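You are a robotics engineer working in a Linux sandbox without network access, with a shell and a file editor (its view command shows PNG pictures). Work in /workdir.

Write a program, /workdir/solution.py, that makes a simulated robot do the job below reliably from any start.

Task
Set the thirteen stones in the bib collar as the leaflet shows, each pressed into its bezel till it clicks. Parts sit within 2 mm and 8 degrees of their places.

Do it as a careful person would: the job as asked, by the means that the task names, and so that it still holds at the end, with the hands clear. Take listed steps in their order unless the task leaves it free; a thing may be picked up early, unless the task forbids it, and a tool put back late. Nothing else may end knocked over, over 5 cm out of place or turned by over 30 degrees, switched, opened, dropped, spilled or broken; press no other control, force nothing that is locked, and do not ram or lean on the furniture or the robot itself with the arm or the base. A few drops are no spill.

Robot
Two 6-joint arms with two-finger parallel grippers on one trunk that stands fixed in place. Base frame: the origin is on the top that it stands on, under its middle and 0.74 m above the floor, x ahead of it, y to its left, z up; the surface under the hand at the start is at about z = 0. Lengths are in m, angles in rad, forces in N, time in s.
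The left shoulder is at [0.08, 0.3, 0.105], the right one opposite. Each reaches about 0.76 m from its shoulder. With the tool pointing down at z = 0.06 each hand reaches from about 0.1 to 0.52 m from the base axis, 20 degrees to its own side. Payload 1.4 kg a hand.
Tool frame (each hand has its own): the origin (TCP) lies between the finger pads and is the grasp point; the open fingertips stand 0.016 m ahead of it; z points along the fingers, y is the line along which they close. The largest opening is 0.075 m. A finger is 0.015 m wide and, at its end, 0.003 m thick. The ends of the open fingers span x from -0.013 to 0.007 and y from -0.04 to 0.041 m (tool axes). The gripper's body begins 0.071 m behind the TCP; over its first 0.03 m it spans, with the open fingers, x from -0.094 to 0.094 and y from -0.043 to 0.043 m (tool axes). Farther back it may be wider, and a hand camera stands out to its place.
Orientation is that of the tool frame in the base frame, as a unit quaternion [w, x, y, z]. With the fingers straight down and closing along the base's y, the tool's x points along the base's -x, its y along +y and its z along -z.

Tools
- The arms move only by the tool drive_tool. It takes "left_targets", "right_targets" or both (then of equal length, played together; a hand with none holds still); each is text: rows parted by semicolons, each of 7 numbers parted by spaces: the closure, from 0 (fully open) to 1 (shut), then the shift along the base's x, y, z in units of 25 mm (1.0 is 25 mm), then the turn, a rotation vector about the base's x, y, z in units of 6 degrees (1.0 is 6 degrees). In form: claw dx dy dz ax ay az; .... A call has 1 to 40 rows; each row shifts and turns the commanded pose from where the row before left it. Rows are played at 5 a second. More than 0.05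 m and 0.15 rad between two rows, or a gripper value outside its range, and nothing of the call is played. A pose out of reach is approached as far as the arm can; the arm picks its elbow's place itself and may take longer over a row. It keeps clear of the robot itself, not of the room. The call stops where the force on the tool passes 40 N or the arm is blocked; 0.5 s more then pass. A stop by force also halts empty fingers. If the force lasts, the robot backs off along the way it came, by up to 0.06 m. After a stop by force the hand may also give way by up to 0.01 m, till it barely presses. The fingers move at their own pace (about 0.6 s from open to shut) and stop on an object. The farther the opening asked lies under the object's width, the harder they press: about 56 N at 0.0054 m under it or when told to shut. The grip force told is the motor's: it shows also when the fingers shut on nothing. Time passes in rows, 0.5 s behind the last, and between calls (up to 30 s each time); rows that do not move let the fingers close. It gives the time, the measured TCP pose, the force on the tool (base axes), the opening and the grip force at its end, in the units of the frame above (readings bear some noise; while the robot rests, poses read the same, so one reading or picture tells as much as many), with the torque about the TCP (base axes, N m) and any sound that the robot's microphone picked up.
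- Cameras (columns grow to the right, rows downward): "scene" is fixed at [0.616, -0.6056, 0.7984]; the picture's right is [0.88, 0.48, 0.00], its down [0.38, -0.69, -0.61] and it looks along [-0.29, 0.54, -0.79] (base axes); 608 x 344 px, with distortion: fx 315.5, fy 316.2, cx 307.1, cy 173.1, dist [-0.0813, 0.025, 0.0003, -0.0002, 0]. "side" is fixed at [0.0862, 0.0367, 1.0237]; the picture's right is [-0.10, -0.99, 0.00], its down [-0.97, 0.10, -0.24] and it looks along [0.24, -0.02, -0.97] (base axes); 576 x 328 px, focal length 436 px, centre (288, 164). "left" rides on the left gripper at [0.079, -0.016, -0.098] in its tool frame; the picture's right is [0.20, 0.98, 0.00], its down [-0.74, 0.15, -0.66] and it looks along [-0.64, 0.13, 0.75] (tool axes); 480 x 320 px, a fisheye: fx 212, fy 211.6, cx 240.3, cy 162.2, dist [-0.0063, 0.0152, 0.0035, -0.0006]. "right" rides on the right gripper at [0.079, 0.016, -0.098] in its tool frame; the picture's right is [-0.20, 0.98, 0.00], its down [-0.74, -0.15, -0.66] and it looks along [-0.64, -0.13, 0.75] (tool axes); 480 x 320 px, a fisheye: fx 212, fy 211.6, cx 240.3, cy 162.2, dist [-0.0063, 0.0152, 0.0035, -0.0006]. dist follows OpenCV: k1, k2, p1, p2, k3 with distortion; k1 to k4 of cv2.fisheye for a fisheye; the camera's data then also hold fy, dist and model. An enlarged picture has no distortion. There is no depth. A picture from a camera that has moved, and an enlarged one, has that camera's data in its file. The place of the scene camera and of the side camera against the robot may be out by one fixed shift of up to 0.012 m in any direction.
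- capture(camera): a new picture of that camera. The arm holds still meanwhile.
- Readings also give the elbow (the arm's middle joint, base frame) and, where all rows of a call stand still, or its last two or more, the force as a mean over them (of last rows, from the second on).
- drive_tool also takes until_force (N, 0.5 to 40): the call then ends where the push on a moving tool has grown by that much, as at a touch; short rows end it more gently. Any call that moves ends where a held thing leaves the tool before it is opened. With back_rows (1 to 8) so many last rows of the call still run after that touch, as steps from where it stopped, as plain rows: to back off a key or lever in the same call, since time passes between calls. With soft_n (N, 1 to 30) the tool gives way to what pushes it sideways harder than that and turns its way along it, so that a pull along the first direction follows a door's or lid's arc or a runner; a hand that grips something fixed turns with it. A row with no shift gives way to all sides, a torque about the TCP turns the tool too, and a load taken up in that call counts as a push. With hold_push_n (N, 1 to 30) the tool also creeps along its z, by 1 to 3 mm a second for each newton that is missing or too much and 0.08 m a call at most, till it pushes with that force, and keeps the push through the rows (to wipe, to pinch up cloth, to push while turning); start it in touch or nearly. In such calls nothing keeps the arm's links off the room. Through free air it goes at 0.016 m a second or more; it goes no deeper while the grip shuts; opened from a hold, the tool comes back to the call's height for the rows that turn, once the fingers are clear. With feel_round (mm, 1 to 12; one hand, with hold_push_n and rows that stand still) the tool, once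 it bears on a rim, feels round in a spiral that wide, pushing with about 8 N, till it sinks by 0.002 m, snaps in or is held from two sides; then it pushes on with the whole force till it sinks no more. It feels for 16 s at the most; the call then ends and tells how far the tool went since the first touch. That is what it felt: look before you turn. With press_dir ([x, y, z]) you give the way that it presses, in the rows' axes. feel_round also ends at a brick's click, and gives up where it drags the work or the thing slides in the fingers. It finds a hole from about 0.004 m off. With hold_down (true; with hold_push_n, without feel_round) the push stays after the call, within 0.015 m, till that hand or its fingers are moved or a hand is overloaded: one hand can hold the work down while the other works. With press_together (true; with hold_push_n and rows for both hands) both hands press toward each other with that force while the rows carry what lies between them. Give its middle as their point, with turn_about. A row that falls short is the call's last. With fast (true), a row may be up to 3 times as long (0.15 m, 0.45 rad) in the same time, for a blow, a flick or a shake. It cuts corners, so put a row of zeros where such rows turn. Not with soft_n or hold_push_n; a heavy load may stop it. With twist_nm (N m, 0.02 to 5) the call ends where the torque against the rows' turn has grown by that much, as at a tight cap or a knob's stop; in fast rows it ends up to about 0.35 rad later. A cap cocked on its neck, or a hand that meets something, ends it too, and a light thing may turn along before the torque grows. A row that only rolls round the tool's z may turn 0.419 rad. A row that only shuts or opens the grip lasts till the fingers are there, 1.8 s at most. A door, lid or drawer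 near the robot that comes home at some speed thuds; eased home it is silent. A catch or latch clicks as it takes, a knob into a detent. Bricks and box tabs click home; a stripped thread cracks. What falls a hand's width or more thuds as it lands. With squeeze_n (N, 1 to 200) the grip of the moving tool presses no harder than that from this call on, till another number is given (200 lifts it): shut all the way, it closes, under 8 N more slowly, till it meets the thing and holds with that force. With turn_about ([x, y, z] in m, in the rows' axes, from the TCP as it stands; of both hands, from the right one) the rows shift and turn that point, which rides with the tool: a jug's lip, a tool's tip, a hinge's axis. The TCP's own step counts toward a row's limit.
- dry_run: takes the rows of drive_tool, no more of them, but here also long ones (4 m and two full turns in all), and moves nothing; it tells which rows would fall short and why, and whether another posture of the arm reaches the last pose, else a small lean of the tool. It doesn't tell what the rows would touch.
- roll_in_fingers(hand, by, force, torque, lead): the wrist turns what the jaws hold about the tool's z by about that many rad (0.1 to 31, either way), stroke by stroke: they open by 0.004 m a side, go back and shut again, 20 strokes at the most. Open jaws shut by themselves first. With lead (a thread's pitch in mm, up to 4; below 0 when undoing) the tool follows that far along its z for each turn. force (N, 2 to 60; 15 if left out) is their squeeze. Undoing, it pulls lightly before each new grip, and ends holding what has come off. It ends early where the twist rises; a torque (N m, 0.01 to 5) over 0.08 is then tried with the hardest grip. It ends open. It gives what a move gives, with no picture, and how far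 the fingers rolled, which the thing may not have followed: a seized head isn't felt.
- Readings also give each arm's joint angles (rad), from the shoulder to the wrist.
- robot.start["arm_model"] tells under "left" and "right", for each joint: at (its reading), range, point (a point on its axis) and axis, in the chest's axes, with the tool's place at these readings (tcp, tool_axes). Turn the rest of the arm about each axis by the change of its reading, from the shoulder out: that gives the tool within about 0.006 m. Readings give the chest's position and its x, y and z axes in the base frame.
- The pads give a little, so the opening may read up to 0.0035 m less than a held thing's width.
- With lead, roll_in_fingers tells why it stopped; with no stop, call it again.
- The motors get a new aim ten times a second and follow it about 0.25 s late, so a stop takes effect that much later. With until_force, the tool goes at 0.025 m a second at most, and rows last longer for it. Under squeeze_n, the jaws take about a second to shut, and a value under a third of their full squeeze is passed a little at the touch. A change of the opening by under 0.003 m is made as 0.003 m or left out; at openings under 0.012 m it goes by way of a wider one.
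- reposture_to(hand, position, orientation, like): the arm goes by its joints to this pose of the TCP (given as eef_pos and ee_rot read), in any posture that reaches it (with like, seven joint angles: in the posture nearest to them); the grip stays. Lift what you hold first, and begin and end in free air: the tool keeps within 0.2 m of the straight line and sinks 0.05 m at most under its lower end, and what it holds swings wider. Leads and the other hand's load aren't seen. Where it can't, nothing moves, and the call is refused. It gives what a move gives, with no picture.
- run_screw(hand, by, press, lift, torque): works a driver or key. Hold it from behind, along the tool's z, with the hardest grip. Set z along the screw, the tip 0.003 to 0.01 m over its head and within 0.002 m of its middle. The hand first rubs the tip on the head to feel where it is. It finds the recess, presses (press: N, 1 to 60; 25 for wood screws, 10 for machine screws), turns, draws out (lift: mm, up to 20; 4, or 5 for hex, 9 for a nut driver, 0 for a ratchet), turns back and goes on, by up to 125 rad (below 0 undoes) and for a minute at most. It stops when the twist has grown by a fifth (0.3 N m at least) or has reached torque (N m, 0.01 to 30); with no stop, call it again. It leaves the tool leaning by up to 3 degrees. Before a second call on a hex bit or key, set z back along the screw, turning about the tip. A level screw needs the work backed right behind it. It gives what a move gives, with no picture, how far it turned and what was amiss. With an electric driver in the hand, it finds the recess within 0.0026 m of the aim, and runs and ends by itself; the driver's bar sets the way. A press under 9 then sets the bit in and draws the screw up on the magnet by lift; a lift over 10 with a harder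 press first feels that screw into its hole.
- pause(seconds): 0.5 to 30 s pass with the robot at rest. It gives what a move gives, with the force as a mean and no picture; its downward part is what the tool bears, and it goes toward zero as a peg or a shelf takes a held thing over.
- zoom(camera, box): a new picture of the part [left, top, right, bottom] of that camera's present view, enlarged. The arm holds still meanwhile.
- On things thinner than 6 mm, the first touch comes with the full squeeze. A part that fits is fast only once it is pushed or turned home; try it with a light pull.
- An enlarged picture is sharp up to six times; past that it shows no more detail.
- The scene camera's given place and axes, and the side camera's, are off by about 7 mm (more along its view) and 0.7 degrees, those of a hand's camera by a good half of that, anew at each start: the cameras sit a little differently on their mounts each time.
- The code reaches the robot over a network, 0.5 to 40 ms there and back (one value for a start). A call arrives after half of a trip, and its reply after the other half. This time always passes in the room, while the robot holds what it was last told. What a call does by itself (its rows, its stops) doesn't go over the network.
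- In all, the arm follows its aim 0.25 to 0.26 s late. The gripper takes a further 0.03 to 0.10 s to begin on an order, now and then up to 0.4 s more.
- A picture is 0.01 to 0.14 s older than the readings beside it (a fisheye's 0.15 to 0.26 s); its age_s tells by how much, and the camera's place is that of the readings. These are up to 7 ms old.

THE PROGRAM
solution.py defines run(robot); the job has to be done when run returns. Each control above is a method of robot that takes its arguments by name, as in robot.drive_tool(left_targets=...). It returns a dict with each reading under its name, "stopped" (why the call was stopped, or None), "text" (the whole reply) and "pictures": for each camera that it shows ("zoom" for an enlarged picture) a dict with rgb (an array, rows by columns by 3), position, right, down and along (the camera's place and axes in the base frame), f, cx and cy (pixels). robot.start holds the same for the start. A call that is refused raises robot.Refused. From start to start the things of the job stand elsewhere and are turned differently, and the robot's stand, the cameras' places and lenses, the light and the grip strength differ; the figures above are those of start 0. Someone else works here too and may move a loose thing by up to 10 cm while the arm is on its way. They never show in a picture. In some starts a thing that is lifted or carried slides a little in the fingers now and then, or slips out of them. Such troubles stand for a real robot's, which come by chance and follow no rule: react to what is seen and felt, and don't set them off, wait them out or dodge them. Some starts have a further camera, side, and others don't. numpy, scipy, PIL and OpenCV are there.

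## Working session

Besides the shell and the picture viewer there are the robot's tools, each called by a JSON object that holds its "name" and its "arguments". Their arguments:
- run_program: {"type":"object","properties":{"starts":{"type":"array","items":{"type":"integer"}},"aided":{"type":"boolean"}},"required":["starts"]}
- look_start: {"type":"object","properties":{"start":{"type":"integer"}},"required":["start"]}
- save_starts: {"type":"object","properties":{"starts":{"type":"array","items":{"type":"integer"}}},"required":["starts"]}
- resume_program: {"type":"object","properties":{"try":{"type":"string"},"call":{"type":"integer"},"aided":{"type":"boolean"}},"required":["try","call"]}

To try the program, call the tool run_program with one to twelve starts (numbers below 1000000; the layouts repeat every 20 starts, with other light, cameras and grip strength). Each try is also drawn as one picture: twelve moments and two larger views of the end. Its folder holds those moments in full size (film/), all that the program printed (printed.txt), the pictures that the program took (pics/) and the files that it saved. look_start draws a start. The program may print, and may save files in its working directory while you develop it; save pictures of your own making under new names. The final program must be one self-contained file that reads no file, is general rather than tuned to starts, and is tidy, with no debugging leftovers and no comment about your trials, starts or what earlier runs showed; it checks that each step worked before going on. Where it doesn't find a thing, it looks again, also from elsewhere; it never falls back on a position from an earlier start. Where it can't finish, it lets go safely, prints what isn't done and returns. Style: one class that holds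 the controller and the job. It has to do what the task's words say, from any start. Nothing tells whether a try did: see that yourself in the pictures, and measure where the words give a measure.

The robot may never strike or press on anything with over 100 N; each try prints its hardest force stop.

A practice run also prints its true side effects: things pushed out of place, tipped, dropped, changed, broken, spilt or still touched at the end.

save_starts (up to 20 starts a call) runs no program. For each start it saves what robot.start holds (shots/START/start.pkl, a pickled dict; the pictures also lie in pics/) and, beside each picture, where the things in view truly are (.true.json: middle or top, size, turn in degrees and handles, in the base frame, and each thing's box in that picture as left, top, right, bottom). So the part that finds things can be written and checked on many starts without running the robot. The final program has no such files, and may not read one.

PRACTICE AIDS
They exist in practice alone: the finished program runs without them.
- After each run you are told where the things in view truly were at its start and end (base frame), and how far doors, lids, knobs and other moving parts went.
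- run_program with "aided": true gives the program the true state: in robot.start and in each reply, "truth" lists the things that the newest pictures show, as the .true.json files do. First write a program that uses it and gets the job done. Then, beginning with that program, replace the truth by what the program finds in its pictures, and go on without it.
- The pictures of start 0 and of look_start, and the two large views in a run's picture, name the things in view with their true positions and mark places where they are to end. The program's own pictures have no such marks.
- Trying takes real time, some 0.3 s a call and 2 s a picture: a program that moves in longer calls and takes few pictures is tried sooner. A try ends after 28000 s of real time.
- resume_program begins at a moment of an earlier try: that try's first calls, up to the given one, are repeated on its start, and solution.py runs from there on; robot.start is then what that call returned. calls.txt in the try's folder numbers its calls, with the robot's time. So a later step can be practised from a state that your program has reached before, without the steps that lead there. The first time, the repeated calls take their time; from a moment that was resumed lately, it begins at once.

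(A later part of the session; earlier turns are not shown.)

```bash
cd /workdir && cat src/25_arm.py src/30_pics.py
```

```text
# ---------------------------------------------------------------- the arms

FULL_OPENING = 75 * MM
TIP_Z = 17.3 * MM
STIFFNESS = np.array([80.0, 80.0, 80.0, 10.0, 10.0, 10.0])
DEAD_BAND = DEG * np.array([0.2, 0.58, 0.43, 0.26, 0.3, 0.27])
SAG = DEG * np.array([0.0, -0.13, -0.12, 0.08, 0.0, 0.0])
CALIBRATION_SPREAD = np.r_[DEG * np.array([0.5, 1.0, 1.0, 4.0, 2.5, 3.0]), [0.03] * 3,
                           DEG * np.array([0.5, 0.8, 3.0]), [0.3 * DEG] * 3, [3 * MM] * 3]


def read_pose(reply, side):
    w, x, y, z = reply[side + "_ee_rot"]
    return pose(Rotation.from_quat([x, y, z, w]).as_matrix(), reply[side + "_eef_pos"])


def new_arm(start, side):
    """An arm's chain of joints, its camera, and room for their calibration."""
    model = start["arm_model"][side]
    used = norm(model["axis"], axis=1) > 0.5
    chest = pose(np.transpose(start["chest axes"]), start["chest position"])
    tool = pose(Rotation.from_matrix(np.transpose(model["tool_axes"])).as_matrix(), model["tcp"])
    lens = as_view(start["pictures"][side])
    mount = inv(read_pose(start, side)) @ lens.pose
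    points = placed(chest, np.array(model["point"])[used])
    return Record(side=side, inward=-np.sign(points[0, 1]), used=used, points=points,
                  axes=unit(np.array(model["axis"])[used] @ rot_of(chest).T), tool=chest @ tool,
                  start=np.array(model["at"])[used], limits=np.array(model["range"])[used],
                  lens=lens, told_mount=mount, mount=mount, errors=np.zeros(18), sightings=[],
                  command=None, in_step=False, bias=np.zeros(3), pairs=[], opening=FULL_OPENING, held=None)


def learn_bias(arm, camera):
    """The told tool position is off by a fixed shift and the told camera is not: tell the two apart."""
    arm.pairs.append((rot_of(arm.reading), pos_of(camera) - pos_of(arm.reading) - arm.bias))
    matrix = np.vstack([np.c_[rot, -np.eye(3)] for rot, _ in arm.pairs] + [0.15 * np.eye(6)[3:]])
    solution = np.linalg.lstsq(matrix, np.hstack([shift for _, shift in arm.pairs] + [np.zeros(3)]), rcond=None)[0]
    arm.told_mount, arm.bias = pose(rot_of(arm.told_mount), solution[:3]), solution[3:]
    arm.reading = camera @ inv(arm.told_mount)


def chain(arm, joints):
    """Tool poses and Jacobians as the motors have them."""
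    rots = turn(arm.axes * (joints - arm.start)[..., None])
    links = pose(rots, arm.points - (rots @ arm.points[..., None])[..., 0])
    frame, frames = np.eye(4), []
    for i in range(6):
        frame = frame @ links[..., i, :, :]
        frames.append(frame)
    frames = np.stack(frames, -3)
    tool = frame @ arm.tool
    axes = (rot_of(frames) @ arm.axes[..., None])[..., 0]
    levers = pos_of(tool)[..., None, :] - placed(frames, arm.points[:, None])[..., 0, :]
    return tool, np.concatenate([np.cross(axes, levers), axes], -1).swapaxes(-1, -2)


def base_error(arm, errors):
    rot = turn(errors[9:12])
    return pose(rot, arm.points[0] - rot @ arm.points[0] + errors[6:9])


def tool_pose(arm, joints, errors=None):
    """Where the tool truly is at these joint readings."""
    errors = arm.errors if errors is None else errors
    return base_error(arm, errors) @ chain(arm, joints + errors[:6])[0] @ pose(pos=errors[15:])


def camera_mount(arm, errors=None):
    """The camera's true pose on the tool; a turn of the mount leaves the fingertips where they are seen."""
    twist = turn((arm.errors if errors is None else errors)[12:15])
    return pose(twist, TIP_Z * (UP - twist @ UP)) @ arm.mount


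def solve_chain(arm, goals, joints, low, high, rounds=14):
    """Joint angles for the goals; at a joint's end the place is kept and the tool leans."""
    weights = np.array([1, 1, 1, 0.03, 0.03, 0.03])
    for _ in range(rounds):
        tool, jacobian = chain(arm, joints)
        miss, jacobian = (gap(tool, goals) * weights)[..., None], jacobian * weights[:, None]
        for _ in range(2):
            back = jacobian.swapaxes(-1, -2)
            step = np.linalg.solve(back @ jacobian + 1e-6 * np.eye(6), back @ miss)[..., 0]
            stuck = ((joints <= low) & (step < 0)) | ((joints >= high) & (step > 0))
            jacobian = jacobian * ~stuck[..., None, :]
        joints = np.clip(joints + step * 0.5 / np.maximum(0.5, np.abs(step).max(-1, keepdims=True)), low, high)
    return joints


def joints_read(arm, told, near):
    return solve_chain(arm, told, near, -np.inf, np.inf, 4)


def joints_for(arm, goals, near=None):
    """Joint readings that truly bring the tool to the goals, and whether they reach them."""
    offsets = arm.errors[:6]
    low = arm.limits[:, 0] + np.maximum(offsets, 0) + 2.5 * DEG
    high = arm.limits[:, 1] + np.minimum(offsets, 0) - 2.5 * DEG
    if near is None:
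        outward = pos_of(goals) - arm.points[0]
        bearing = np.arctan2(outward[..., 1], outward[..., 0])
        roll = (np.arctan2(-goals[..., 0, 1], goals[..., 1, 1]) - bearing + np.pi) % (2 * np.pi) - np.pi
        near = (arm.start + np.multiply.outer(bearing * arm.axes[0, 2] - arm.start[0], np.eye(6)[0])
                + np.multiply.outer(roll * np.sign(arm.axes[5, 2]) - arm.start[5], np.eye(6)[5]))
    ends = inv(base_error(arm, arm.errors)) @ goals @ pose(pos=-arm.errors[15:])
    joints = solve_chain(arm, ends, np.clip(near, low, high), low, high)
    miss = gap(tool_pose(arm, joints - offsets), goals)
    return joints - offsets, (norm(miss[..., :3], axis=-1) < 0.5 * MM) & (norm(miss[..., 3:], axis=-1) < 0.7 * DEG)


def upright_posture(arm, bearing, radius, height):
    """Joint readings with the fingers straight down, at a bearing toward the other arm's side."""
    place = np.r_[arm.points[0, :2] + radius * circle(bearing * arm.inward), height]
    return joints_for(arm, pose(tool_rot(bearing * arm.inward, 0.0), place))[0]


def calibrate(arm):
    """Fit the joints' zeros, the base's place and the hand's seat to sightings of the collar.

    Gives each sighting's misfit in millimetres."""
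    joints, cameras = map(np.array, zip(*arm.sightings))
    tools = cameras @ inv(arm.mount)

    def misses(errors):
        seen = tool_pose(arm, joints, errors) @ camera_mount(arm, errors) @ inv(arm.mount)
        return gap(seen, tools) / ([0.7 * MM, 0.7 * MM, 0.5 * MM] + [0.17 * DEG] * 3)

    def misfit(errors):
        miss = misses(errors).ravel()
        return np.r_[miss / (1 + (miss / 3)**2)**0.25, errors / CALIBRATION_SPREAD]
    arm.errors = least_squares(misfit, arm.errors, x_scale=CALIBRATION_SPREAD).x
    return 0.7 * norm(misses(arm.errors)[:, :3], axis=1)


def finger(z_top):
    """Corners of a finger's end up to a height, with y measured outward from its pad."""
    thickness = np.interp(z_top, [-7, 16], [6.2, 2.6])
    back = np.interp(z_top, [-7, 16], [-26, -5])
    return MM * np.array([(x, y, z) for z, t, xs in ((16, 2.6, (6, -5)), (z_top, thickness, (6.3, back)))
                          for x in xs for y in (0, t)])


def both_fingers(points, opening):
    return [(points + [0, opening / 2, 0]) * [1, side, 1] for side in (1, -1)]


def gripper_points(opening):
    """Points on the underside of the fingers and of the gripper's body and camera."""
    z, across, out = combinations(np.r_[16:-8:-2, -8:-44:-5], np.linspace(0, 1, 7), [0, 0.5, 1])
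    back = np.interp(z, [-44, -37, -23, 16], [-100, -70, -42, -5])
    thickness = np.interp(z, [-44, -7, 16], [22, 6.2, 2.6])
    fingers = np.vstack(both_fingers(MM * np.c_[6 + (back - 6) * across, thickness * out, z], opening))
    rail = np.transpose(combinations(np.linspace(-105, 15, 9), np.linspace(-55, 55, 9), [-62]))
    motor = np.transpose(combinations([-110, -90], [-30, 0, 30], [-90, -130, -170]))
    camera = [(x, y, z) for x, z in ((68, -100), (85, -92), (96, -109)) for y in np.linspace(-30, 30, 7)]
    return fingers, MM * np.vstack([rail, motor, camera])



def hand_corners(opening):
    """A few points that outline the underside of the hand."""
    finger_line = MM * np.array([(6, 3, 17.3), (-5, 3, 17.3), (-42, 12, -23), (-70, 20, -37), (-100, 22, -44)])
    body = [(x, y, z) for x, z, half in ((15, -62, 55), (-45, -62, 55), (-105, -62, 55), (-110, -130, 30),
                                         (85, -92, 30), (96, -109, 30)) for y in (-half, half)]
    return np.vstack(both_fingers(finger_line, opening) + [TIP_Z * UP, MM * np.array(body)])


def crowding(arm, tools):
    """Above one where the hand would come too near the arm's own column."""
    points = placed(tools, hand_corners(FULL_OPENING))
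    return 0.055 / norm(points[..., :2] - arm.points[0, :2], axis=-1).min(-1)

# ---------------------------------------------------------------- pictures

def as_view(picture):
    axes = np.array([picture["right"], picture["down"], picture["along"]]).T
    return Record(rgb=np.asarray(picture["rgb"], np.float32), model=picture.get("model"),
                  pose=pose(Rotation.from_matrix(axes).as_matrix(), picture["position"]),
                  focal=np.array([picture["f"], picture.get("fy", picture["f"])], float),
                  centre=np.array([picture["cx"], picture["cy"]], float),
                  dist=np.array(picture.get("dist", np.zeros(4)), float))


def posed(view, camera):
    return Record(**{**vars(view), "pose": camera})


def project(view, points):
    local = (points - pos_of(view.pose)) @ rot_of(view.pose)
    k = view.dist
    if view.model == "fisheye":
        off = np.hypot(local[..., :1], local[..., 1:2]) + 1e-12
        t = np.arctan2(off, local[..., 2:])
        flat = local[..., :2] / off * t * (1 + k[0] * t**2 + k[1] * t**4 + k[2] * t**6 + k[3] * t**8)
    else:
        flat = local[..., :2] / np.maximum(local[..., 2:], 1e-4)
        if view.model:
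            r2 = np.minimum((flat**2).sum(-1, keepdims=True), 4.0)
            flat = flat * (1 + k[0] * r2 + k[1] * r2**2)
    return flat * view.focal + view.centre


def sample(image, pixels):
    """Image values at pixel places; NaN outside the picture."""
    at = np.clip(pixels, -1e4, 1e4).astype(np.float32)
    return cv2.remap(image, at[..., 0], at[..., 1], cv2.INTER_LINEAR, borderValue=(np.nan,) * 4)


def blurred(image, sigma):
    return cv2.GaussianBlur(image, (0, 0), sigma)


def blueness(rgb):
    return np.log((rgb[..., 2] + 8) / (rgb[..., 0] + 8))


def chroma(rgb):
    red, green, blue = np.moveaxis(np.log(rgb + 8), -1, 0)
    return np.stack([(red - blue) / 2**0.5, (2 * green - red - blue) / 6**0.5], -1)


def hull_mask(shape, outlines):
    """One over the convex hull of each set of pixels, zero elsewhere."""
    mask = np.zeros(shape[:2], np.uint8)
    for pixels in outlines:
        hull = cv2.convexHull(np.round(16 * np.clip(pixels, -1e4, 1e4)).astype(np.int32))
        cv2.fillConvexPoly(mask, hull, 255, cv2.LINE_AA, 4)
    return mask.astype(np.float32) / 255


def without(view, solids):
    """The view with NaN where these convex solids hide it."""
    hidden = hull_mask(view.rgb.shape, [project(view, points) for points in solids]) > 0
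    return Record(**{**vars(view), "rgb": np.where(hidden[..., None], np.float32(np.nan), view.rgb)})


def peak_offsets(scores, places, heights):
    """Where in each row the score is best, refined on the heights, and the height there."""
    k = np.clip(scores.argmax(1), 1, len(places) - 2)
    rows = np.arange(len(scores))
    a, b, c = heights[rows, k - 1], heights[rows, k], heights[rows, k + 1]
    shift = np.clip(0.5 * (a - c) / np.minimum(a - 2 * b + c, -1e-6), -1, 1)
    return places[k] + shift * (places[1] - places[0]), b


def best_match(scores):
    """Row and column, between whole cells, of the highest score."""
    i, j = np.unravel_index(scores.argmax(), scores.shape)
    lines = scores[None, :, j], scores[None, i]
    return np.array([peak_offsets(line, np.arange(line.size), line)[0][0] for line in lines])


def plane_grid(x_range, y_range, cell, z):
    xs, ys = np.arange(*x_range, cell), np.arange(*y_range, cell)
    return np.stack([*np.meshgrid(xs, ys, indexing="ij"), np.full((len(xs), len(ys)), z)], -1)


def painted(grid, polygons):
    """A mask over a plane grid, from (polygon, value) pairs."""
    cell = grid[1, 0, 0] - grid[0, 0, 0]
    mask = np.zeros(grid.shape[:2], np.uint8)
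    for polygon, value in polygons:
        corners = np.round((polygon - grid[0, 0, :2])[:, ::-1] / cell * 16).astype(np.int32)
        cv2.fillPoly(mask, [corners], 255 * value, cv2.LINE_AA, 4)
    return mask.astype(np.float32) / 255


def plane_blueness(view, grid):
    plane = sample(blueness(blurred(view.rgb, 0.7)), project(view, grid))
    seen = np.isfinite(plane)
    if seen.sum() < 100:
        return np.zeros_like(plane)
    return np.clip(np.where(seen, plane - np.median(plane[seen]), 0), -0.5, 0.9).astype(np.float32)


def finger_cover(opening):
    """Convex solids, in the tool frame, that cover the fingers and the gripper's body with some margin."""
    stem = np.array([(x, y, z) for z, t, xs in ((-7, 6.2, (7, -26)), (-44, 24, (9, -100)), (-70, 30, (9, -100)))
                     for x in xs for y in (0, t)])
    margin = 0.7 * MM * np.transpose(combinations([-1, 1], [-1, 1], [-1, 1]))
    parts = [(part[:, None] + margin).reshape(-1, 3) for part in (finger(-7), MM * stem)]
    body = MM * np.transpose(combinations([-105, 15], [-60, 60], [-62, -75]))
    return [solid for part in parts for solid in both_fingers(part, opening)] + [body]


def fit_fingertips(views, opening):
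    """The camera's pose on the tool, from the open fingertips before several backgrounds; None if they don't show."""
    view, rgbs = views[0], np.array([blurred(v.rgb, 0.7) for v in views])
    darkness = np.percentile(blueness(rgbs) - np.log(rgbs[..., 0] + 30), 30, axis=0).astype(np.float32)
    tips = np.vstack(both_fingers(MM * np.array([[6, 1.3, 16]]), opening))
    for reach in (45, 8, 4):
        drawn = hull_mask(darkness.shape, [project(view, f) for f in both_fingers(finger(-7), opening)])
        found = project(view, tips)
        for tip in found:
            u, v = np.round(tip).astype(int)
            wide = 2 * reach + 41
            scores = cv2.matchTemplate(cv2.getRectSubPix(darkness, (wide, wide), (int(u), int(v + 10))),
                                       blurred(cv2.getRectSubPix(drawn, (41, 41), (int(u), int(v + 10))), 1.0),
                                       cv2.TM_CCOEFF_NORMED)
            if scores.max() < 0.75:
                return None
            tip += best_match(scores)[::-1] - reach
        fit = least_squares(lambda x: (project(posed(view, nudged(view.pose, x)), tips) - found).ravel(),
                            np.zeros(3), x_scale=MM)
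        view = posed(view, nudged(view.pose, fit.x))
    return view.pose if np.abs(fit.fun).max() < 4 else None
```

```bash
cd /workdir && cat src/40_collar.py src/45_stone.py
```

```text
# ---------------------------------------------------------------- seeing the collar

def collar_pattern(grid, yaw=0.0):
    rot = turn_about("z", yaw)[:2, :2]
    return painted(grid, [(BIB @ rot.T, 1)] + [(b.rim @ rot.T, 0) for b in BEZELS])


def search_collar(view):
    """How well, and at what pose, the collar matches best anywhere before the robot."""
    cell = 3 * MM
    grid = plane_grid((-0.05, 0.85), (-0.6, 0.6), cell, BEZEL_Z)
    plane = plane_blueness(view, grid)
    patch = plane_grid((-0.12, 0.12), (-0.12, 0.12), cell, 0)
    blank = cv2.blur(plane**2, patch.shape[:2], anchor=(0, 0)) < 0.005
    best = (-1.0, None)
    for yaw in np.arange(-180, 180, 5) * DEG:
        rot = turn_about("z", yaw)
        middle = rot @ BIB_MIDDLE
        scores = cv2.matchTemplate(plane, blurred(collar_pattern(patch + middle, yaw), 0.7), cv2.TM_CCOEFF_NORMED)
        scores[blank[:len(scores), :scores.shape[1]]] = 0
        i, j = np.unravel_index(scores.argmax(), scores.shape)
        if scores[i, j] > best[0]:
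            best = (scores[i, j], pose(rot, (grid[i, j] - patch[0, 0] - middle) * LEVEL))
    return best


def shifted_view(view, x):
    return posed(view, nudged(view.pose, x[:3], x[3:]))


def rough_collar_fit(view, slack):
    """Correct a camera pose (collar frame) that is out by up to some centimetres."""
    cell, pad, half, near = 1 * MM, 45, 18, 9
    grid = plane_grid((-0.235, 0.055), (-0.155, 0.155), cell, BEZEL_Z)
    plane = plane_blueness(view, grid)
    pattern = blurred(collar_pattern(grid), 1.0)
    scores = cv2.matchTemplate(plane, pattern[pad:-pad, pad:-pad], cv2.TM_CCOEFF_NORMED)
    shift = np.round(best_match(scores)).astype(int) - pad
    start = np.r_[-shift * cell, 0, 0, 0, 0]
    places, pixels = [], []
    for b in BEZELS:
        i, j = np.round((b.at - grid[0, 0, :2]) / cell).astype(int)
        u, v = i + shift[0] - near, j + shift[1] - near
        window = plane[max(u - half, 0):u + half + 2 * near + 1, max(v - half, 0):v + half + 2 * near + 1]
        if window.shape != (2 * (half + near) + 1,) * 2:
            continue
        scores = cv2.matchTemplate(window, pattern[i - half:i + half + 1, j - half:j + half + 1], cv2.TM_CCOEFF_NORMED)
        if scores.max() > 0.55:
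            places.append(grid[i, j])
            pixels.append(project(view, grid[u, v] + np.r_[best_match(scores) * cell, 0]))
    if len(places) < 3:
        return shifted_view(view, start)
    places, pixels = np.array(places), np.array(pixels)
    scale = view.focal[0] * MM / norm(places - pos_of(view.pose), axis=1)[:, None]

    def misfit(x):
        miss = (project(shifted_view(view, x), places) - pixels) / scale
        return np.r_[(miss / (1 + miss**2)**0.25).ravel(), x / slack]
    return shifted_view(view, least_squares(misfit, start, x_scale=0.02).x)


def image_normals(view, points, normals):
    """Pixel places of points on a level outline, and the unit directions across it, outward."""
    pixels = project(view, points)
    ways = unit(project(view, points + 0.1 * MM * np.cross(UP, normals)) - pixels)
    across = np.c_[-ways[:, 1], ways[:, 0]]
    return pixels, across * np.sign(((project(view, points + 0.1 * MM * normals) - pixels) * across).sum(1))[:, None]


def fine_collar_fit(view, expected, slack, filled):
    """Fit a camera pose (collar frame) to the bezels' rims; gives it and the share of rim points found."""
    points, normals = map(np.vstack, zip(*(along_outline(b.rim, 36) for b in BEZELS)))
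    facing = (unit(pos_of(view.pose)[:2] - points) * normals).sum(1)
    usable = ~np.repeat([b.number in filled for b in BEZELS], 36) | (facing > 0.1)
    points, normals = lifted(points[usable], BEZEL_Z), lifted(normals[usable], 0)
    rgb = blurred(view.rgb, 0.7)
    cloth = sample(rgb, project(view, points + 3 * MM * normals)[None])[0]
    cloth = cloth[np.isfinite(cloth).all(1)]
    if len(cloth) < 30:
        return view.pose, 0.0
    ratio = np.percentile(cloth[:, :2].mean(1) / (cloth[:, 2] + 1), 35)
    gold = rgb[..., :2].mean(2) - ratio * rgb[..., 2]
    x, view = gap(expected, view.pose), posed(view, expected)
    for reach in (3.0, 1.5, 0.8, 0.5):
        now = shifted_view(view, x)
        pixels, across = image_normals(now, points, normals)
        per_mm = norm(project(now, points + MM * now.pose[:3, 0]) - pixels, axis=1)
        step = np.maximum(0.1 * per_mm, 0.5)
        span = int(np.clip(reach * np.median(per_mm / step), 3, 30))
        places = np.arange(-span - 3, span + 10)
        profile = sample(gold, pixels[:, None] + (across * step[:, None])[:, None] * places[:, None])
        inside = np.isfinite(profile).all(1)
        profile = np.nan_to_num(profile)
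        drop = np.maximum(profile[:, 1:-11] - profile[:, 5:-7], 0)
        beyond = np.maximum(profile[:, 8:-4], profile[:, 12:]).clip(0)
        score = drop / (drop + 30) - 0.8 * beyond / (beyond + 30)
        around = np.abs(np.arange(2 * span + 1) - score.argmax(1)[:, None]) <= 2
        offsets, _ = peak_offsets(np.where(around, drop, -1), places[3:-9], drop)
        good = inside & (score.max(1) > 0.15)
        if good.sum() < 25:
            return now.pose, 0.0
        targets = pixels + across * (offsets * step)[:, None]

        def misfit(y):
            miss = ((project(shifted_view(view, y), points[good]) - targets[good]) * across[good]).sum(1)
            miss = miss / (3 * reach * step[good])
            return np.r_[np.sign(miss) * np.sqrt(np.log1p(miss**2)), y / slack]
        result = least_squares(misfit, x, x_scale=0.02, max_nfev=12)
        x = result.x
    return shifted_view(view, x).pose, (np.abs(result.fun[:-6]) < 1.0).sum() / max(inside.sum(), 60)



# ---------------------------------------------------------------- seeing a stone

CLOSE_CELL = 0.15 * MM
CLOSE_SIZE = 384
VIEW_SLACK = 1 * MM
HEIGHT_SLACK = 3 * MM
EDGE_WAYS = circle(np.arange(24) * 15 * DEG)


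def close_up(view, target, colour):
    """A view straight at the target at a fixed scale, with a map of the stone's edges for each direction."""
    ahead = target - pos_of(view.pose)
    right = unit(np.cross(view.pose[:3, 1], ahead))
    rot = np.c_[right, np.cross(unit(ahead), right), unit(ahead)]
    across = (np.arange(CLOSE_SIZE) - CLOSE_SIZE / 2) * CLOSE_CELL
    rgb = sample(view.rgb, project(view, target + across[:, None] * rot[:, 0] + across[:, None, None] * rot[:, 1]))
    return Record(rgb=rgb, pose=pose(rot, pos_of(view.pose)), focal=np.full(2, norm(ahead) / CLOSE_CELL),
                  centre=np.full(2, CLOSE_SIZE / 2), model=None, dist=None, edges=edge_maps(rgb, colour))


def edge_maps(rgb, colour):
    """From 0 to 1: a sharp edge, or one with the stone's colour behind it. NaN where nothing is seen."""
    unseen = np.isnan(rgb[..., 0])
    hidden = cv2.dilate(unseen.astype(np.uint8), np.ones((5, 5), np.uint8)) > 0
    filler = blurred(np.nan_to_num(rgb), 3) / (blurred(np.float32(~unseen), 3)[..., None] + 1e-4)
    rgb = np.where(unseen[..., None], filler, rgb)
    light = np.log(rgb.mean(2) + 15)
    tint = chroma(rgb) @ np.float32(unit(COLOURS[colour] - BACKGROUND))
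    sharp_worth, tint_worth, tint_floor = (1.0, 0.6, 0.005) if colour == "white" else (0.6, 1.0, 0.025)
    cells = np.stack(np.meshgrid(*[np.arange(-10, 11)] * 2), -1)
    maps = []
    for way in EDGE_WAYS:
        out, along = cells @ way, cells @ [-way[1], way[0]]
        kernels = [out * np.exp(-0.5 * (out / width)**2 - 0.5 * (along / 3.5)**2) for width in (0.9, 1.3, 2.4)]
        fine, middle, broad = (kernel / (kernel * out).sum() for kernel in kernels)
        across = np.uint8((np.abs(out) < 4.5) & (np.abs(along) < 0.7))

        def ridge(slope, floor):
            return slope**2 / (slope**2 + floor**2) * (slope / (cv2.dilate(slope, across) + 1e-9))**4
        sharp = np.abs(cv2.filter2D(light, -1, fine - broad))
        grain = np.median(np.r_[sharp[::4, ::4][~hidden[::4, ::4]], 0.0])
        maps.append(np.maximum(sharp_worth * ridge(sharp, 3 * grain + 0.001),
                               tint_worth * ridge(cv2.filter2D(tint, -1, -middle).clip(0), tint_floor)))
    return np.where(hidden, np.nan, maps).astype(np.float32)


def stone_edges(view, shape, stone, count):
    """Pixels along a stone's outline and its foot's rim, if that shows; their normals and their places in space."""
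    corners = placed(stone, BODIES[shape])
    marks = np.c_[project(view, corners), corners]
    parts = [(marks, count)]
    if unit(pos_of(view.pose) - pos_of(stone)) @ stone[:3, 2] < -0.3:
        parts.append((marks[:len(OUTLINES[shape])], count // 2))
    found = [along_outline(part[cv2.convexHull(np.float32(part[:, :2]), returnPoints=False)[:, 0]], n) for part, n in parts]
    marks, normals = map(np.vstack, zip(*found))
    facing = np.round(np.arctan2(normals[:, 1], normals[:, 0]) / (15 * DEG)).astype(int) % len(EDGE_WAYS)
    return marks[:, :2], normals, facing, marks[:, 2:]


def edge_profiles(close, pixels, normals, facing, places):
    at = np.clip(pixels[:, None] + normals[:, None] * places[:, None], 0, CLOSE_SIZE - 1)
    at[..., 1] += CLOSE_SIZE * facing[:, None]
    return sample(close.edges.reshape(-1, CLOSE_SIZE), at)


def edge_support(closes, shape, stones):
    """How well the edges bear out a stone's poses, one for each view: the mean, and the share of it in sight."""
    scores = []
    for close, stone in zip(closes, stones):
        pixels, normals, facing, _ = stone_edges(close, shape, stone, 72)
        scores.append(edge_profiles(close, pixels, normals, facing, np.arange(-1.5, 2, 0.5)).max(1)[:72])
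    scores = np.hstack(scores)
    return np.nansum(scores) / max(np.isfinite(scores).sum(), 1), np.isfinite(scores).mean()


def refine_stone(closes, shape, stone, slack, reaches=(10, 6, 4, 3, 2.5)):
    """Fit a stone's pose to its edges, within a slack (6 x 6) of where it is expected.

    All views but the last may be out a little. Gives the pose as the last view has it, and its support."""
    expected, count = stone, len(closes)
    shifts = np.zeros((count, 3))
    for reach in reaches:
        size = 3 + 3 * count
        prior = np.eye(size) / VIEW_SLACK
        prior[:6, :6] = inv(slack)
        rows, wanted = [prior], [-prior @ np.r_[gap(expected, stone), shifts[:-1].ravel()]]
        for i, close in enumerate(closes):
            now = nudged(stone, shifts[i])
            pixels, normals, facing, points = stone_edges(close, shape, now, 72)
            places = np.arange(-reach - 1, reach + 1.1, 0.5)
            profiles = np.nan_to_num(edge_profiles(close, pixels, normals, facing, places))
            offsets, heights = peak_offsets(profiles * np.exp(-0.5 * (places / reach)**2), places, profiles)
            weights = heights / np.hypot(1, 2 * offsets / reach) / (0.2 * reach)
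            rays = points - pos_of(close.pose)
            depths = rays @ close.pose[:3, 2]
            across = normals @ rot_of(close.pose)[:, :2].T
            across -= np.outer((across * rays).sum(1) / depths, close.pose[:3, 2])
            across *= (weights * close.focal[0] / depths)[:, None] / 3
            block = np.zeros((len(points), size + 3))
            block[:, :3], block[:, 3:6] = across, np.cross(points - pos_of(now), across)
            block[:, 6 + 3 * i:9 + 3 * i] = across
            rows.append(block[:, :size])
            wanted.append(weights * offsets / 3)
        step = np.linalg.lstsq(np.vstack(rows), np.hstack(wanted), rcond=None)[0]
        stone = nudged(stone, step[:3], step[3:6])
        shifts[:-1] += step[6:].reshape(-1, 3)
    return stone, edge_support(closes, shape, nudged(stone, shifts))


def resting_turns(shape):
    """Orientations to try: face up and face down in fine steps, on a side or leaning in coarse ones."""
    full = 360 / SYMMETRY[shape]
    flat = combinations([0], [0, 180], np.arange(0, full, 15 if shape == "round" else 6))
    other = combinations(np.arange(0, 360, 18), [25, 48, 70, 90, 112, 135, 157], np.arange(0, full, 15))
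    heading, tilt, spin = DEG * np.hstack([flat, other])
    return turn_about("z", heading) @ turn_about("y", tilt) @ turn_about("z", spin)


def search_outlines(close, shape, stones, reach=30):
    """For each pose, its outline's best match nearby in the view, and the ray to where that is."""
    maps = [blurred(cv2.dilate(m, np.ones((5, 5), np.uint8)), 2)[1::3, 1::3] for m in np.nan_to_num(close.edges, nan=0.25)]
    maps = np.pad(np.uint8(255 * np.array(maps)), [(0, 0), (reach, reach), (reach, reach)])
    windows = np.lib.stride_tricks.sliding_window_view(maps, (2 * reach + 1,) * 2, (1, 2))
    scores, shifts = [], []
    for stone in stones:
        pixels, _, facing, _ = stone_edges(close, shape, stone, 40)
        cells = np.clip(pixels[:40] / 3, 0, CLOSE_SIZE // 3 - 1).astype(int)
        match = windows[facing[:40], cells[:, 1], cells[:, 0]].sum(0, dtype=np.uint16)
        scores.append(match.max() / (255 * 40))
        shifts.append(np.unravel_index(match.argmax(), match.shape)[::-1])
    moved = pos_of(stones) + 3 * CLOSE_CELL * (np.array(shifts) - reach) @ rot_of(close.pose)[:, :2].T
    return np.array(scores), unit(moved - pos_of(close.pose))


def fit_stone(closes, shape, place, floor):
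    """The pose of a stone that rests on a floor near a place, and its support by the views' edges."""
    rots = resting_turns(shape)
    heights = floor - (BODIES[shape] @ rots[:, 2].T).min(0)
    stones = pose(rots, np.c_[np.tile(place[:2], (len(rots), 1)), heights])
    matches = [search_outlines(close, shape, stones) for close in closes]
    across = [np.eye(3) - rays[:, :, None] * rays[:, None] for _, rays in matches]
    pull = (VIEW_SLACK / HEIGHT_SLACK)**2 * np.outer(UP, UP)
    aims = sum(a @ pos_of(close.pose) for a, close in zip(across, closes)) + pos_of(stones) @ pull
    middles = np.linalg.solve(sum(across) + pull, aims[..., None])[..., 0]
    misses = sum(norm((a @ (middles - pos_of(close.pose))[..., None])[..., 0], axis=1) for a, close in zip(across, closes))
    scores = np.mean([s for s, _ in matches], 0) - 0.05 * (misses / (4 * MM))**2
    flat = np.abs(rots[:, 2, 2]) > 0.999
    picks = [np.where(rots[:, 2, 2] * way > 0.999, scores, -9).argmax() for way in (1, -1)]
    for _ in range(5):
        picks.append(np.where(flat, -9, scores).argmax())
        scores[rots[:, :, 2] @ rots[picks[-1], :, 2] > 0.93] = -9
    best = (-9.0, None, 0.0)
    for i in picks:
        lean = 0.002 if flat[i] else 0.15
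        slack = np.diag([0.01, 0.01, HEIGHT_SLACK if len(closes) > 1 else 0.3 * MM, lean, lean, 0.15])
        stone, (support, _) = refine_stone(closes, shape, pose(rots[i], middles[i]), slack)
        off_floor = placed(stone, BODIES[shape])[:, 2].min() - floor
        worth = support - 0.03 * (not flat[i]) - 0.02 * (off_floor / HEIGHT_SLACK)**2 / 2
        best = max(best, (worth, stone, support), key=lambda fit: fit[0])
    return best[1:]
```

```bash
cd /workdir && cat src/60_motion.py src/65_look.py dev/log.py dev/d2.py dev/lib.py dev/build.py dev/ed.py
```

```text
# ---------------------------------------------------------------- the controller and the job

class Setback(Exception):
    """A step did not work out; the job goes on from a fresh look."""


class StoneSetter:
    def __init__(self, robot):
        self.robot = robot
        self.arms = [new_arm(robot.start, side) for side in ("left", "right")]
        self.collar = self.board = None
        self.loose = []
        self.filled = set()
        self.note(robot.start)

    # ------------------------------------------------------------ moving

    def note(self, reply):
        for arm in self.arms:
            arm.reading = nudged(read_pose(reply, arm.side), -arm.bias)
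            arm.joints = joints_read(arm, arm.reading, np.array(reply[arm.side + "_joint angles"])[arm.used])
            arm.width = reply[arm.side + "_width"]

    def tool(self, arm):
        return tool_pose(arm, arm.joints)

    def ground(self, points, margin, ignored=None):
        """The height of whatever lies under the points, each thing taken as wider by a margin."""
        if self.board is None:
            return np.full(points.shape[:-1], 0.03)
        x, y, _ = np.moveaxis(placed(inv(self.board), points), -1, 0)
        heights = MAT_Z * ((np.abs(x) < BOARD[0] + margin) & (np.abs(y) < BOARD[1] + margin))
        leaflet = np.clip((x + margin - LEAFLET_FOOT) * LEAFLET_SLOPE, 0, LEAFLET_TOP)
        heights = np.maximum(heights, leaflet * (np.abs(y) < LEAFLET_REACH) + (x > BACK_WALL))
        x, y, _ = np.moveaxis(placed(inv(self.collar), points), -1, 0)
        heights = np.maximum(heights, BEZEL_Z * ((np.abs(x + 0.048) < 0.123) & (np.abs(y) < 0.093)))
        for stone in self.loose + [self.seated(b) for b in BEZELS if b.number in self.filled]:
            if stone is not ignored:
                near = norm(points[..., :2] - stone.pose[:2, 3], axis=-1) < RADII[stone.shape] + margin
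                heights = np.maximum(heights, near * (stone.pose[2, 3] + STONE_HEIGHT / 2))
        return heights

    def seated(self, b):
        return Record(shape=b.shape, colour=b.colour, pose=self.collar @ pose(pos=np.r_[b.at, SEATED_Z]))

    def clearance(self, tools, opening, margin=8 * MM):
        """How far the hand stays above everything at these poses."""
        points = placed(tools, hand_corners(opening))
        return (points[..., 2] - self.ground(points, margin)).min(-1)

    def rows(self, arm, path, openings):
        """Rows of drive_tool along a path of joint angles, and the command after each."""
        rows, commands = [], [arm.command]
        for goal, opening in zip(chain(arm, path)[0], np.broadcast_to(openings, len(path))):
            step = gap(commands[-1], goal)
            count = int(max(norm(step[:3]) / 0.048, norm(step[3:]) / 0.145)) + 1
            step /= count
            for _ in range(count):
                commands.append(nudged(commands[-1], step[:3], step[3:]))
                numbers = np.r_[1 - opening / FULL_OPENING, step[:3] / 0.025, step[3:] / (6 * DEG)]
                rows.append(" ".join("%.5f" % n for n in numbers))
        return rows, commands[1:]

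    def drive(self, arm, path, openings=None):
        """Command a path of joint angles; gives what was heard on the way."""
        openings = arm.opening if openings is None else openings
        rows, commands = self.rows(arm, path, openings)
        arm.opening, heard = np.ravel(openings)[-1], ""
        for first in range(0, len(rows), 40):
            reply = self.robot.drive_tool(**{arm.side + "_targets": ";".join(rows[first:first + 40])})
            self.note(reply)
            heard += str(reply.get("heard", ""))
            short = re.search(r"as far as the arm can: row (\d+)", reply["text"])
            if reply["stopped"] or short:
                arm.command = arm.reading if reply["stopped"] else commands[first + int(short[1]) - 1]
                arm.in_step = False
                raise Setback(reply["stopped"] or "the %s arm fell short" % arm.side)
        arm.command = commands[-1]
        return heard

    def take_up_command(self, arm):
        """Make the command that the robot holds a known one again, in free air."""
        goal = nudged(arm.reading, 0.01 * UP)
        x, y, z, w = Rotation.from_matrix(rot_of(goal)).as_quat()
        self.note(self.robot.reposture_to(hand=arm.side, position=pos_of(goal).tolist(), orientation=[w, x, y, z]))
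        arm.command, arm.in_step = goal, True

    def line(self, arm, joints, goal, pace=12 * MM):
        """Joint angles along an eased straight line to a tool pose."""
        start = tool_pose(arm, joints)
        step = gap(start, goal)
        shares = eased(int(max(norm(step[:3]) / pace, norm(step[3:]) / 0.1)) + 2)[:, None]
        return joints_for(arm, nudged(start, shares * step[:3], shares * step[3:]), np.tile(joints, (len(shares), 1)))[0]

    def route(self, arm, start, goal):
        """Joint angles up from one posture, across above everything, and down to another."""
        ends = np.array([start, goal])
        tools = tool_pose(arm, ends)
        enough = min(0.025, self.clearance(tools, FULL_OPENING).min() - 3 * MM)
        for rise in np.arange(0, 0.2, 0.025):
            lifts = np.clip(tools[:, 2, 3].min() + rise - tools[:, 2, 3], 0, None)
            tops = joints_for(arm, nudged(tools, np.outer(lifts, UP)), ends)[0] if rise else ends
            across = tool_pose(arm, np.linspace(*tops, 24))
            short = norm(pos_of(across[0] - across[-1])) < 0.02
            if self.clearance(across, FULL_OPENING).min() > (enough if short else 0.025):
                break
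        corners = [start, *tops, goal] if rise else ends
        legs = []
        for a, b in zip(corners, corners[1:]):
            steps = gap(*np.split(tool_pose(arm, np.linspace(a, b, 9)[np.r_[0:8, 1:9]]), 2))
            count = max(norm(steps[:, :3], axis=1).sum() / 0.033, norm(steps[:, 3:], axis=1).sum() / 0.1)
            if count > 0.02:
                legs.append(a + np.outer(eased(int(count) + 2), b - a))
        return np.vstack(legs + [goal])

    def follow(self, arm, path, openings=None):
        """Drive a path, leading each joint by its friction so that it comes to rest where the path ends."""
        lead, leads = np.zeros(6), []
        for step in np.diff(np.vstack([arm.joints, path]), axis=0):
            lead = np.clip(lead + step / (0.12 * DEG), -1, 1)
            leads.append(lead)
        commands = path + SAG + DEAD_BAND * leads
        if np.ndim(openings):
            openings = np.r_[openings, openings[-1]]
        return self.drive(arm, np.vstack([commands, commands[-1]]), openings)

    def glide(self, arm, goal, opening=None):
        return self.follow(arm, self.line(arm, arm.joints, goal), opening)

    def travel(self, arm, goal, opening=None):
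        self.make_room(arm)
        self.follow(arm, self.route(arm, arm.joints, goal), opening)

    def park(self, arm):
        rest = upright_posture(arm, -12 * DEG, 0.21, 0.16)
        if norm(arm.joints - rest) > 0.15:
            self.follow(arm, self.route(arm, arm.joints, rest))

    def make_room(self, arm):
        for other in self.arms:
            if other is not arm:
                self.park(other)

    def passable(self, arm, postures):
        """Ask the robot whether the arm can go through these postures without meeting itself."""
        self.make_room(arm)
        path = np.vstack([self.route(arm, a, b) for a, b in zip([arm.joints, *postures], postures)])
        path = path[np.unique(np.linspace(0, len(path) - 1, 40).astype(int))]
        commands = chain(arm, path + SAG)[0]
        steps = gap(np.concatenate([arm.command[None], commands[:-1]]), commands) / np.repeat([0.025, 6 * DEG], 3)
        rows = ";".join(" ".join("%.4f" % n for n in (0.5, *step)) for step in steps)
        return "fall short" not in self.robot.dry_run(**{arm.side + "_targets": rows})["text"]

    # ------------------------------------------------------------ looking

    def picture(self, arm, target, radius):
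        """An enlarged picture of a ball round the target, without the hand, posed by the calibration."""
        camera = self.tool(arm) @ camera_mount(arm)
        middle = project(posed(arm.lens, camera), target)
        half = np.clip(arm.lens.focal[0] * np.arctan(radius / norm(target - pos_of(camera))), 40, 150)
        middle = np.clip(middle, half, arm.lens.rgb.shape[1::-1] - half)
        box = np.r_[middle - half, middle + half].astype(int).tolist()
        view = as_view(self.robot.zoom(camera=arm.side, box=box)["pictures"]["zoom"])
        learn_bias(arm, view.pose)
        arm.joints = joints_read(arm, arm.reading, arm.joints)
        return posed(view, self.tool(arm) @ camera_mount(arm))

    def look(self, arm, target, radius):
        view = self.picture(arm, target, radius)
        return without(view, [placed(self.tool(arm), solid) for solid in finger_cover(arm.width)])

    def vantages(self, arm, target, spot, tilts, room=0.02):
        """Postures, tool poses and tilts that have the target at a spot in the tool frame."""
        outward = target - arm.points[0]
        yaw, tilt = combinations(np.arctan2(outward[1], outward[0]) + DEG * np.arange(-180, 180, 15), DEG * np.array(tilts))
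        rots = tool_rot(yaw, tilt)
        tools = pose(rots, target - rots @ spot)
        joints, reached = joints_for(arm, tools)
        usable = reached & (self.clearance(tools, FULL_OPENING) > room) & (crowding(arm, tools) < 1)
        return joints[usable], tools[usable], tilt[usable]

    def go_to_best(self, arm, postures, costs, opening):
        """Travel to the cheapest posture that the robot accepts; says whether there was one."""
        costs = np.array(costs, float)
        for _ in range(min(5, len(costs))):
            goal = postures[costs.argmin()]
            if self.passable(arm, [goal]):
                self.travel(arm, goal, opening)
                return True
            costs += 10 * np.exp(-(norm(postures - goal, axis=1) / 0.6)**2)
        return False

    # ------------------------------------------------------------ calibrating

    def find_fingertips(self, arm):
        """Learn where the camera sits from its own open fingertips, against changing backgrounds."""
        views = []
        for attempt in range(10):
            bearing, radius = 0.17 * (3 * attempt % 7 - 1), 0.17 + 0.03 * (attempt % 3)
            self.travel(arm, upright_posture(arm, bearing, radius, 0.16), FULL_OPENING)
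            tips = placed(self.tool(arm), TIP_Z * UP[None])[0]
            views.append(posed(self.picture(arm, tips, 0.058), arm.told_mount))
            mount = fit_fingertips(views, arm.width) if len(views) >= 3 else None
            if mount is not None:
                arm.mount = mount
                return
        raise Setback("the %s camera does not see its fingertips" % arm.side)

    def find_collar(self):
        """Look for the collar with the fixed cameras, then with the hands from several places."""
        for arm in self.arms:
            self.park(arm)
        views = (as_view(self.robot.capture(camera=name)["pictures"][name])
                 for name in ("scene", "side") if name in self.robot.start["pictures"])
        best = (0.0, None)
        for view in itertools.chain(views, self.overviews()):
            best = max(best, search_collar(view), key=lambda found: found[0])
            if best[0] > 0.6:
                break
        if best[0] < 0.4:
            raise Setback("the collar is nowhere to be seen")
        self.collar = best[1]

    def overviews(self):
        for bearing, arm in itertools.product((45 * DEG, 15 * DEG, 70 * DEG), self.arms):
            self.travel(arm, upright_posture(arm, bearing, 0.22, 0.22), FULL_OPENING)
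            view = as_view(self.robot.capture(camera=arm.side)["pictures"][arm.side])
            yield posed(view, self.tool(arm) @ camera_mount(arm))

    def camera_over_collar(self, view, slack, rough):
        """The camera's pose in the collar's frame, or None if the bezels don't show well."""
        view = posed(view, inv(self.collar) @ view.pose)
        begun = rough_collar_fit(view, slack) if rough else view
        camera, share = fine_collar_fit(begun, view.pose, slack, self.filled)
        return camera if share > 0.55 else None

    def calibrate_arm(self, arm):
        """Sight the collar from postures as unlike each other as can be."""
        middle = placed(self.collar, BIB_MIDDLE[None])[0]
        options = [self.vantages(arm, middle, np.array(spot), range(-20, 31, 10), 0.045)[0]
                   for spot in ((0.04, 0, 0.085), (0.03, 0, 0.13), (0.0, 0, 0.1))]
        postures, tried = np.vstack(options), []
        while len(arm.sightings) < 7 and len(tried) < 14 and len(postures):
            if arm.sightings:
                costs = -norm((postures[:, None] - tried) * [2, 2, 2, 1, 1, 0.7], axis=2).min(1)
            else:
                costs = np.abs(postures[:, 5]) + 3 * tool_pose(arm, postures)[:, 2, 2]
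                costs += sum(2.0 * (norm(postures - old, axis=1) < 0.5) for old in tried)
            if not self.go_to_best(arm, postures, costs, 0.0):
                break
            tried.append(arm.joints)
            camera = self.camera_over_collar(self.look(arm, middle, 0.085), np.repeat([0.03, 0.07], 3), True)
            if camera is not None:
                arm.sightings.append((arm.joints, self.collar @ camera))
                misses = calibrate(arm)
                if misses.max() > 4 and len(misses) > 3:
                    del arm.sightings[misses.argmax()]
                    calibrate(arm)
        if len(arm.sightings) < 3:
            raise Setback("the %s arm could not be calibrated on the collar" % arm.side)

    def prepare(self):
        for arm in self.arms:
            self.take_up_command(arm)
        for arm in self.arms:
            self.find_fingertips(arm)
        self.find_collar()
        self.board = self.collar @ BOARD_UNDER_COLLAR
        for arm in self.arms:
            self.calibrate_arm(arm)


import pickle, time, sys, traceback
np.set_printoptions(precision=2, suppress=True, linewidth=200)
def true_collar(T):
    t = [t for t in T if t['name'] == 'bib collar'][0]; A = turn_about('z', (t['yaw'] + 90) * DEG)
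    return pose(A, np.array(t['centre']) * [1, 1, 0] + A @ [.0475, 0, 0])
class Spy:
    def __init__(s, robot): s.r = robot; s.start = robot.start; s.Refused = robot.Refused; s.last = robot.start; s.n = {}; s.clock = 0; s.calls = 0
    def __getattr__(s, k):
        f = getattr(s.r, k)
        def g(**kw):
            s.last = f(**kw); s.n[k] = s.n.get(k, 0) + 1; s.clock = s.last.get('clock', s.clock); s.calls += 1
            if s.last.get('stopped') or ' short' in s.last['text']:
                print('   !', k, s.last.get('stopped'), [str(v)[-200:][:110] if k != 'dry_run' else str(v).split(': ')[1][:45] for kk, v in s.last.items() if 'short' in kk or 'reach' in kk])
            return s.last
        return g
class Logged(StoneSetter):
    def __init__(s, robot):
        s.log = []; s.errs = []; s.tag = ''; super().__init__(Spy(robot))
    def picture(s, arm, target, radius):
        v = super().picture(arm, target, radius)
        f = sys._getframe(1); names = []
        while f and len(names) < 4: names.append(f.f_code.co_name); f = f.f_back
        e = dict(h=arm.side, tag=s.tag, by=names, view=Record(**{**vars(v), 'rgb': v.rgb.astype(np.uint8)}), tool=s.tool(arm), joints=arm.joints, width=arm.width,
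                 truth=s.robot.last.get('truth'), target=target, collar=s.collar, board=s.board, filled=set(s.filled), clock=s.robot.clock, call=s.robot.calls,
                 held=pickle.loads(pickle.dumps(arm.held)), bias=arm.bias, aim=getattr(arm, 'aim', None), last=getattr(arm, 'laststep', None))
        with open('log.pkl', 'ab') as fh: pickle.dump(e, fh)
        return v
    def follow(s, arm, path, openings=None):
        arm.aim = path[-1]; arm.laststep = path[-1] - np.vstack([arm.joints, path])[max(len(path) - 4, 0)]
        r = super().follow(arm, path, openings)
        s.errs.append((arm.side, len(path), np.degrees(arm.joints - path[-1]), np.degrees(path[-1] - path[max(len(path) - 4, 0)]), gap(tool_pose(arm, path[-1]), s.tool(arm))))
        return r
    def dump(s):
        pickle.dump(dict(errs=s.errs, arms=[Record(**{**vars(a), 'lens': None}) for a in s.arms], collar=s.collar, board=s.board), open('state.pkl', 'wb'))
        print('calls', s.robot.n, 'clock', s.robot.clock)
def run(robot):
    j = Logged(robot); t0 = time.time(); T = {}
    for t in robot.start['truth']: T[t['name'], tuple(t['centre'])] = t
    try:
        for arm in j.arms: j.take_up_command(arm)
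        for arm in j.arms: j.find_fingertips(arm)
        j.find_collar(); C = true_collar(robot.start['truth']); print('collar err', gap(C, j.collar) * [1000, 1000, 1000, 57, 57, 57])
        j.collar = C; j.board = C @ BOARD_UNDER_COLLAR
        for arm in j.arms:
            j.calibrate_arm(arm); print(arm.side, len(arm.sightings), calibrate(arm).max())
        j.tag = 'tile'; miss = 0
        tiles = placed(j.board, np.array([(x, y, MAT_Z) for i, y in enumerate(np.arange(-.4, .41, .16)) for x in (-.23, -.075, .08)[::(-1)**i]]))
        for P in tiles:
            for arm in sorted(j.arms, key=lambda a: norm(a.points[0] - P)):
                q, tools, tilt = j.vantages(arm, P, np.array([0, 0, .19]), range(-20, 41, 10))
                if j.go_to_best(arm, q, np.abs(tilt + .17) + .3 * np.abs(q[:, 5]), 0.0):
                    j.look(arm, P, .1)
                    for t in j.robot.last['truth']: T.setdefault((t['name'], tuple(t['centre'])), t)
                    break
            else: miss += 1
        print('tiles missed', miss, 't', j.robot.clock)
        S = []
        for t in T.values():
            if 'stone' in t['name'] and not any(norm(np.array(t['centre']) - u['centre']) < .005 for u in S): S.append(t)
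        j.loose = [Record(shape=t['name'].split()[1], pose=pose(pos=t['centre'])) for t in S]
        for t in sorted(S, key=lambda t: t['centre'][1]):
            P = np.array(t['centre']); j.tag = t['name']; first = None
            for want, z in ((32, .05), (0, .038)):
                for arm in sorted(j.arms, key=lambda a: norm(a.points[0] - P)):
                    q, tools, tilt = j.vantages(arm, P, np.array([0, 0, z]), range(-10, 51, 7), .008)
                    cost = np.abs(tilt - want * DEG) * 2 + .3 * np.abs(q[:, 5] - (0 if first is None else np.random.uniform(-1.5, 1.5)))
                    if j.go_to_best(arm, q, cost, FULL_OPENING): j.look(arm, P, .025); first = 1; break
                else: print('no view', t['name'], P, want)
    except Exception: traceback.print_exc(file=sys.stdout)
    j.dump()
import glob as _g, pickle, sys, time, json
open('/workdir/tmp/all.py','w').write(''.join(open(_f).read() for _f in sorted(_g.glob('/workdir/src/[1-8]*.py')))); exec(compile(open('/workdir/tmp/all.py').read(),'/workdir/tmp/all.py','exec'))
np.set_printoptions(precision=3,suppress=True,linewidth=200)
def true_collar(T):
    t=[t for t in T if t['name']=='bib collar'][0]; A=turn_about('z',(t['yaw']+90)*DEG); return pose(A,np.array(t['centre'])*[1,1,0]+A@[.0475,0,0])
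def start(s): return pickle.load(open(f'/workdir/shots/{s}/start.pkl','rb'))
def montage(ims,cols,size=None,fn='/workdir/tmp/m.png'):
    if size: ims=[cv2.resize(i,(size,size*i.shape[0]//i.shape[1]),interpolation=cv2.INTER_AREA) for i in ims]
    ims=list(ims)
    while len(ims)%cols: ims.append(ims[0]*0)
    cv2.imwrite(fn,np.vstack([np.hstack(ims[i:i+cols]) for i in range(0,len(ims),cols)])[...,::-1])
def u8(v): return np.nan_to_num(v.rgb).astype(np.uint8).copy()
def poly(im,px,c,closed=True): cv2.polylines(im,[np.round(np.clip(px,-1e4,1e4)*16).astype(np.int32)],closed,c,1,cv2.LINE_AA,4)
def text(im,t,y=14,s=.5): cv2.putText(im,t,(3,y),0,s,(0,0,0),3); cv2.putText(im,t,(3,y),0,s,(255,255,0),1)
def load(d):
    L=[]
    with open(d+'/log.pkl','rb') as f:
        while True:
            try: L.append(pickle.load(f))
            except EOFError: return L
def fview(e): return Record(**{**vars(e['view']),'rgb':e['view'].rgb.astype(np.float32)})
def hview(e): return without(fview(e),[placed(e['tool'],x) for x in finger_cover(e['width'])])
import glob,sys
parts=sorted(glob.glob('/workdir/src/[1-8]*.py'))
tail=sys.argv[1:] or ['/workdir/src/90_run.py']
open('/workdir/solution.py','w').write(''.join(open(f).read() for f in parts+tail))
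compile(open('/workdir/solution.py').read(),'solution.py','exec')
def sub(f,a,b):
    f='/workdir/'+f; s=open(f).read(); assert s.count(a)==1,(f,s.count(a),a); open(f,'w').write(s.replace(a,b))
def between(f,a,b,new):
    f='/workdir/'+f; s=open(f).read(); i=s.index(a); j=s.index(b,i) if b else len(s); open(f,'w').write(s[:i]+new+s[j:])
```

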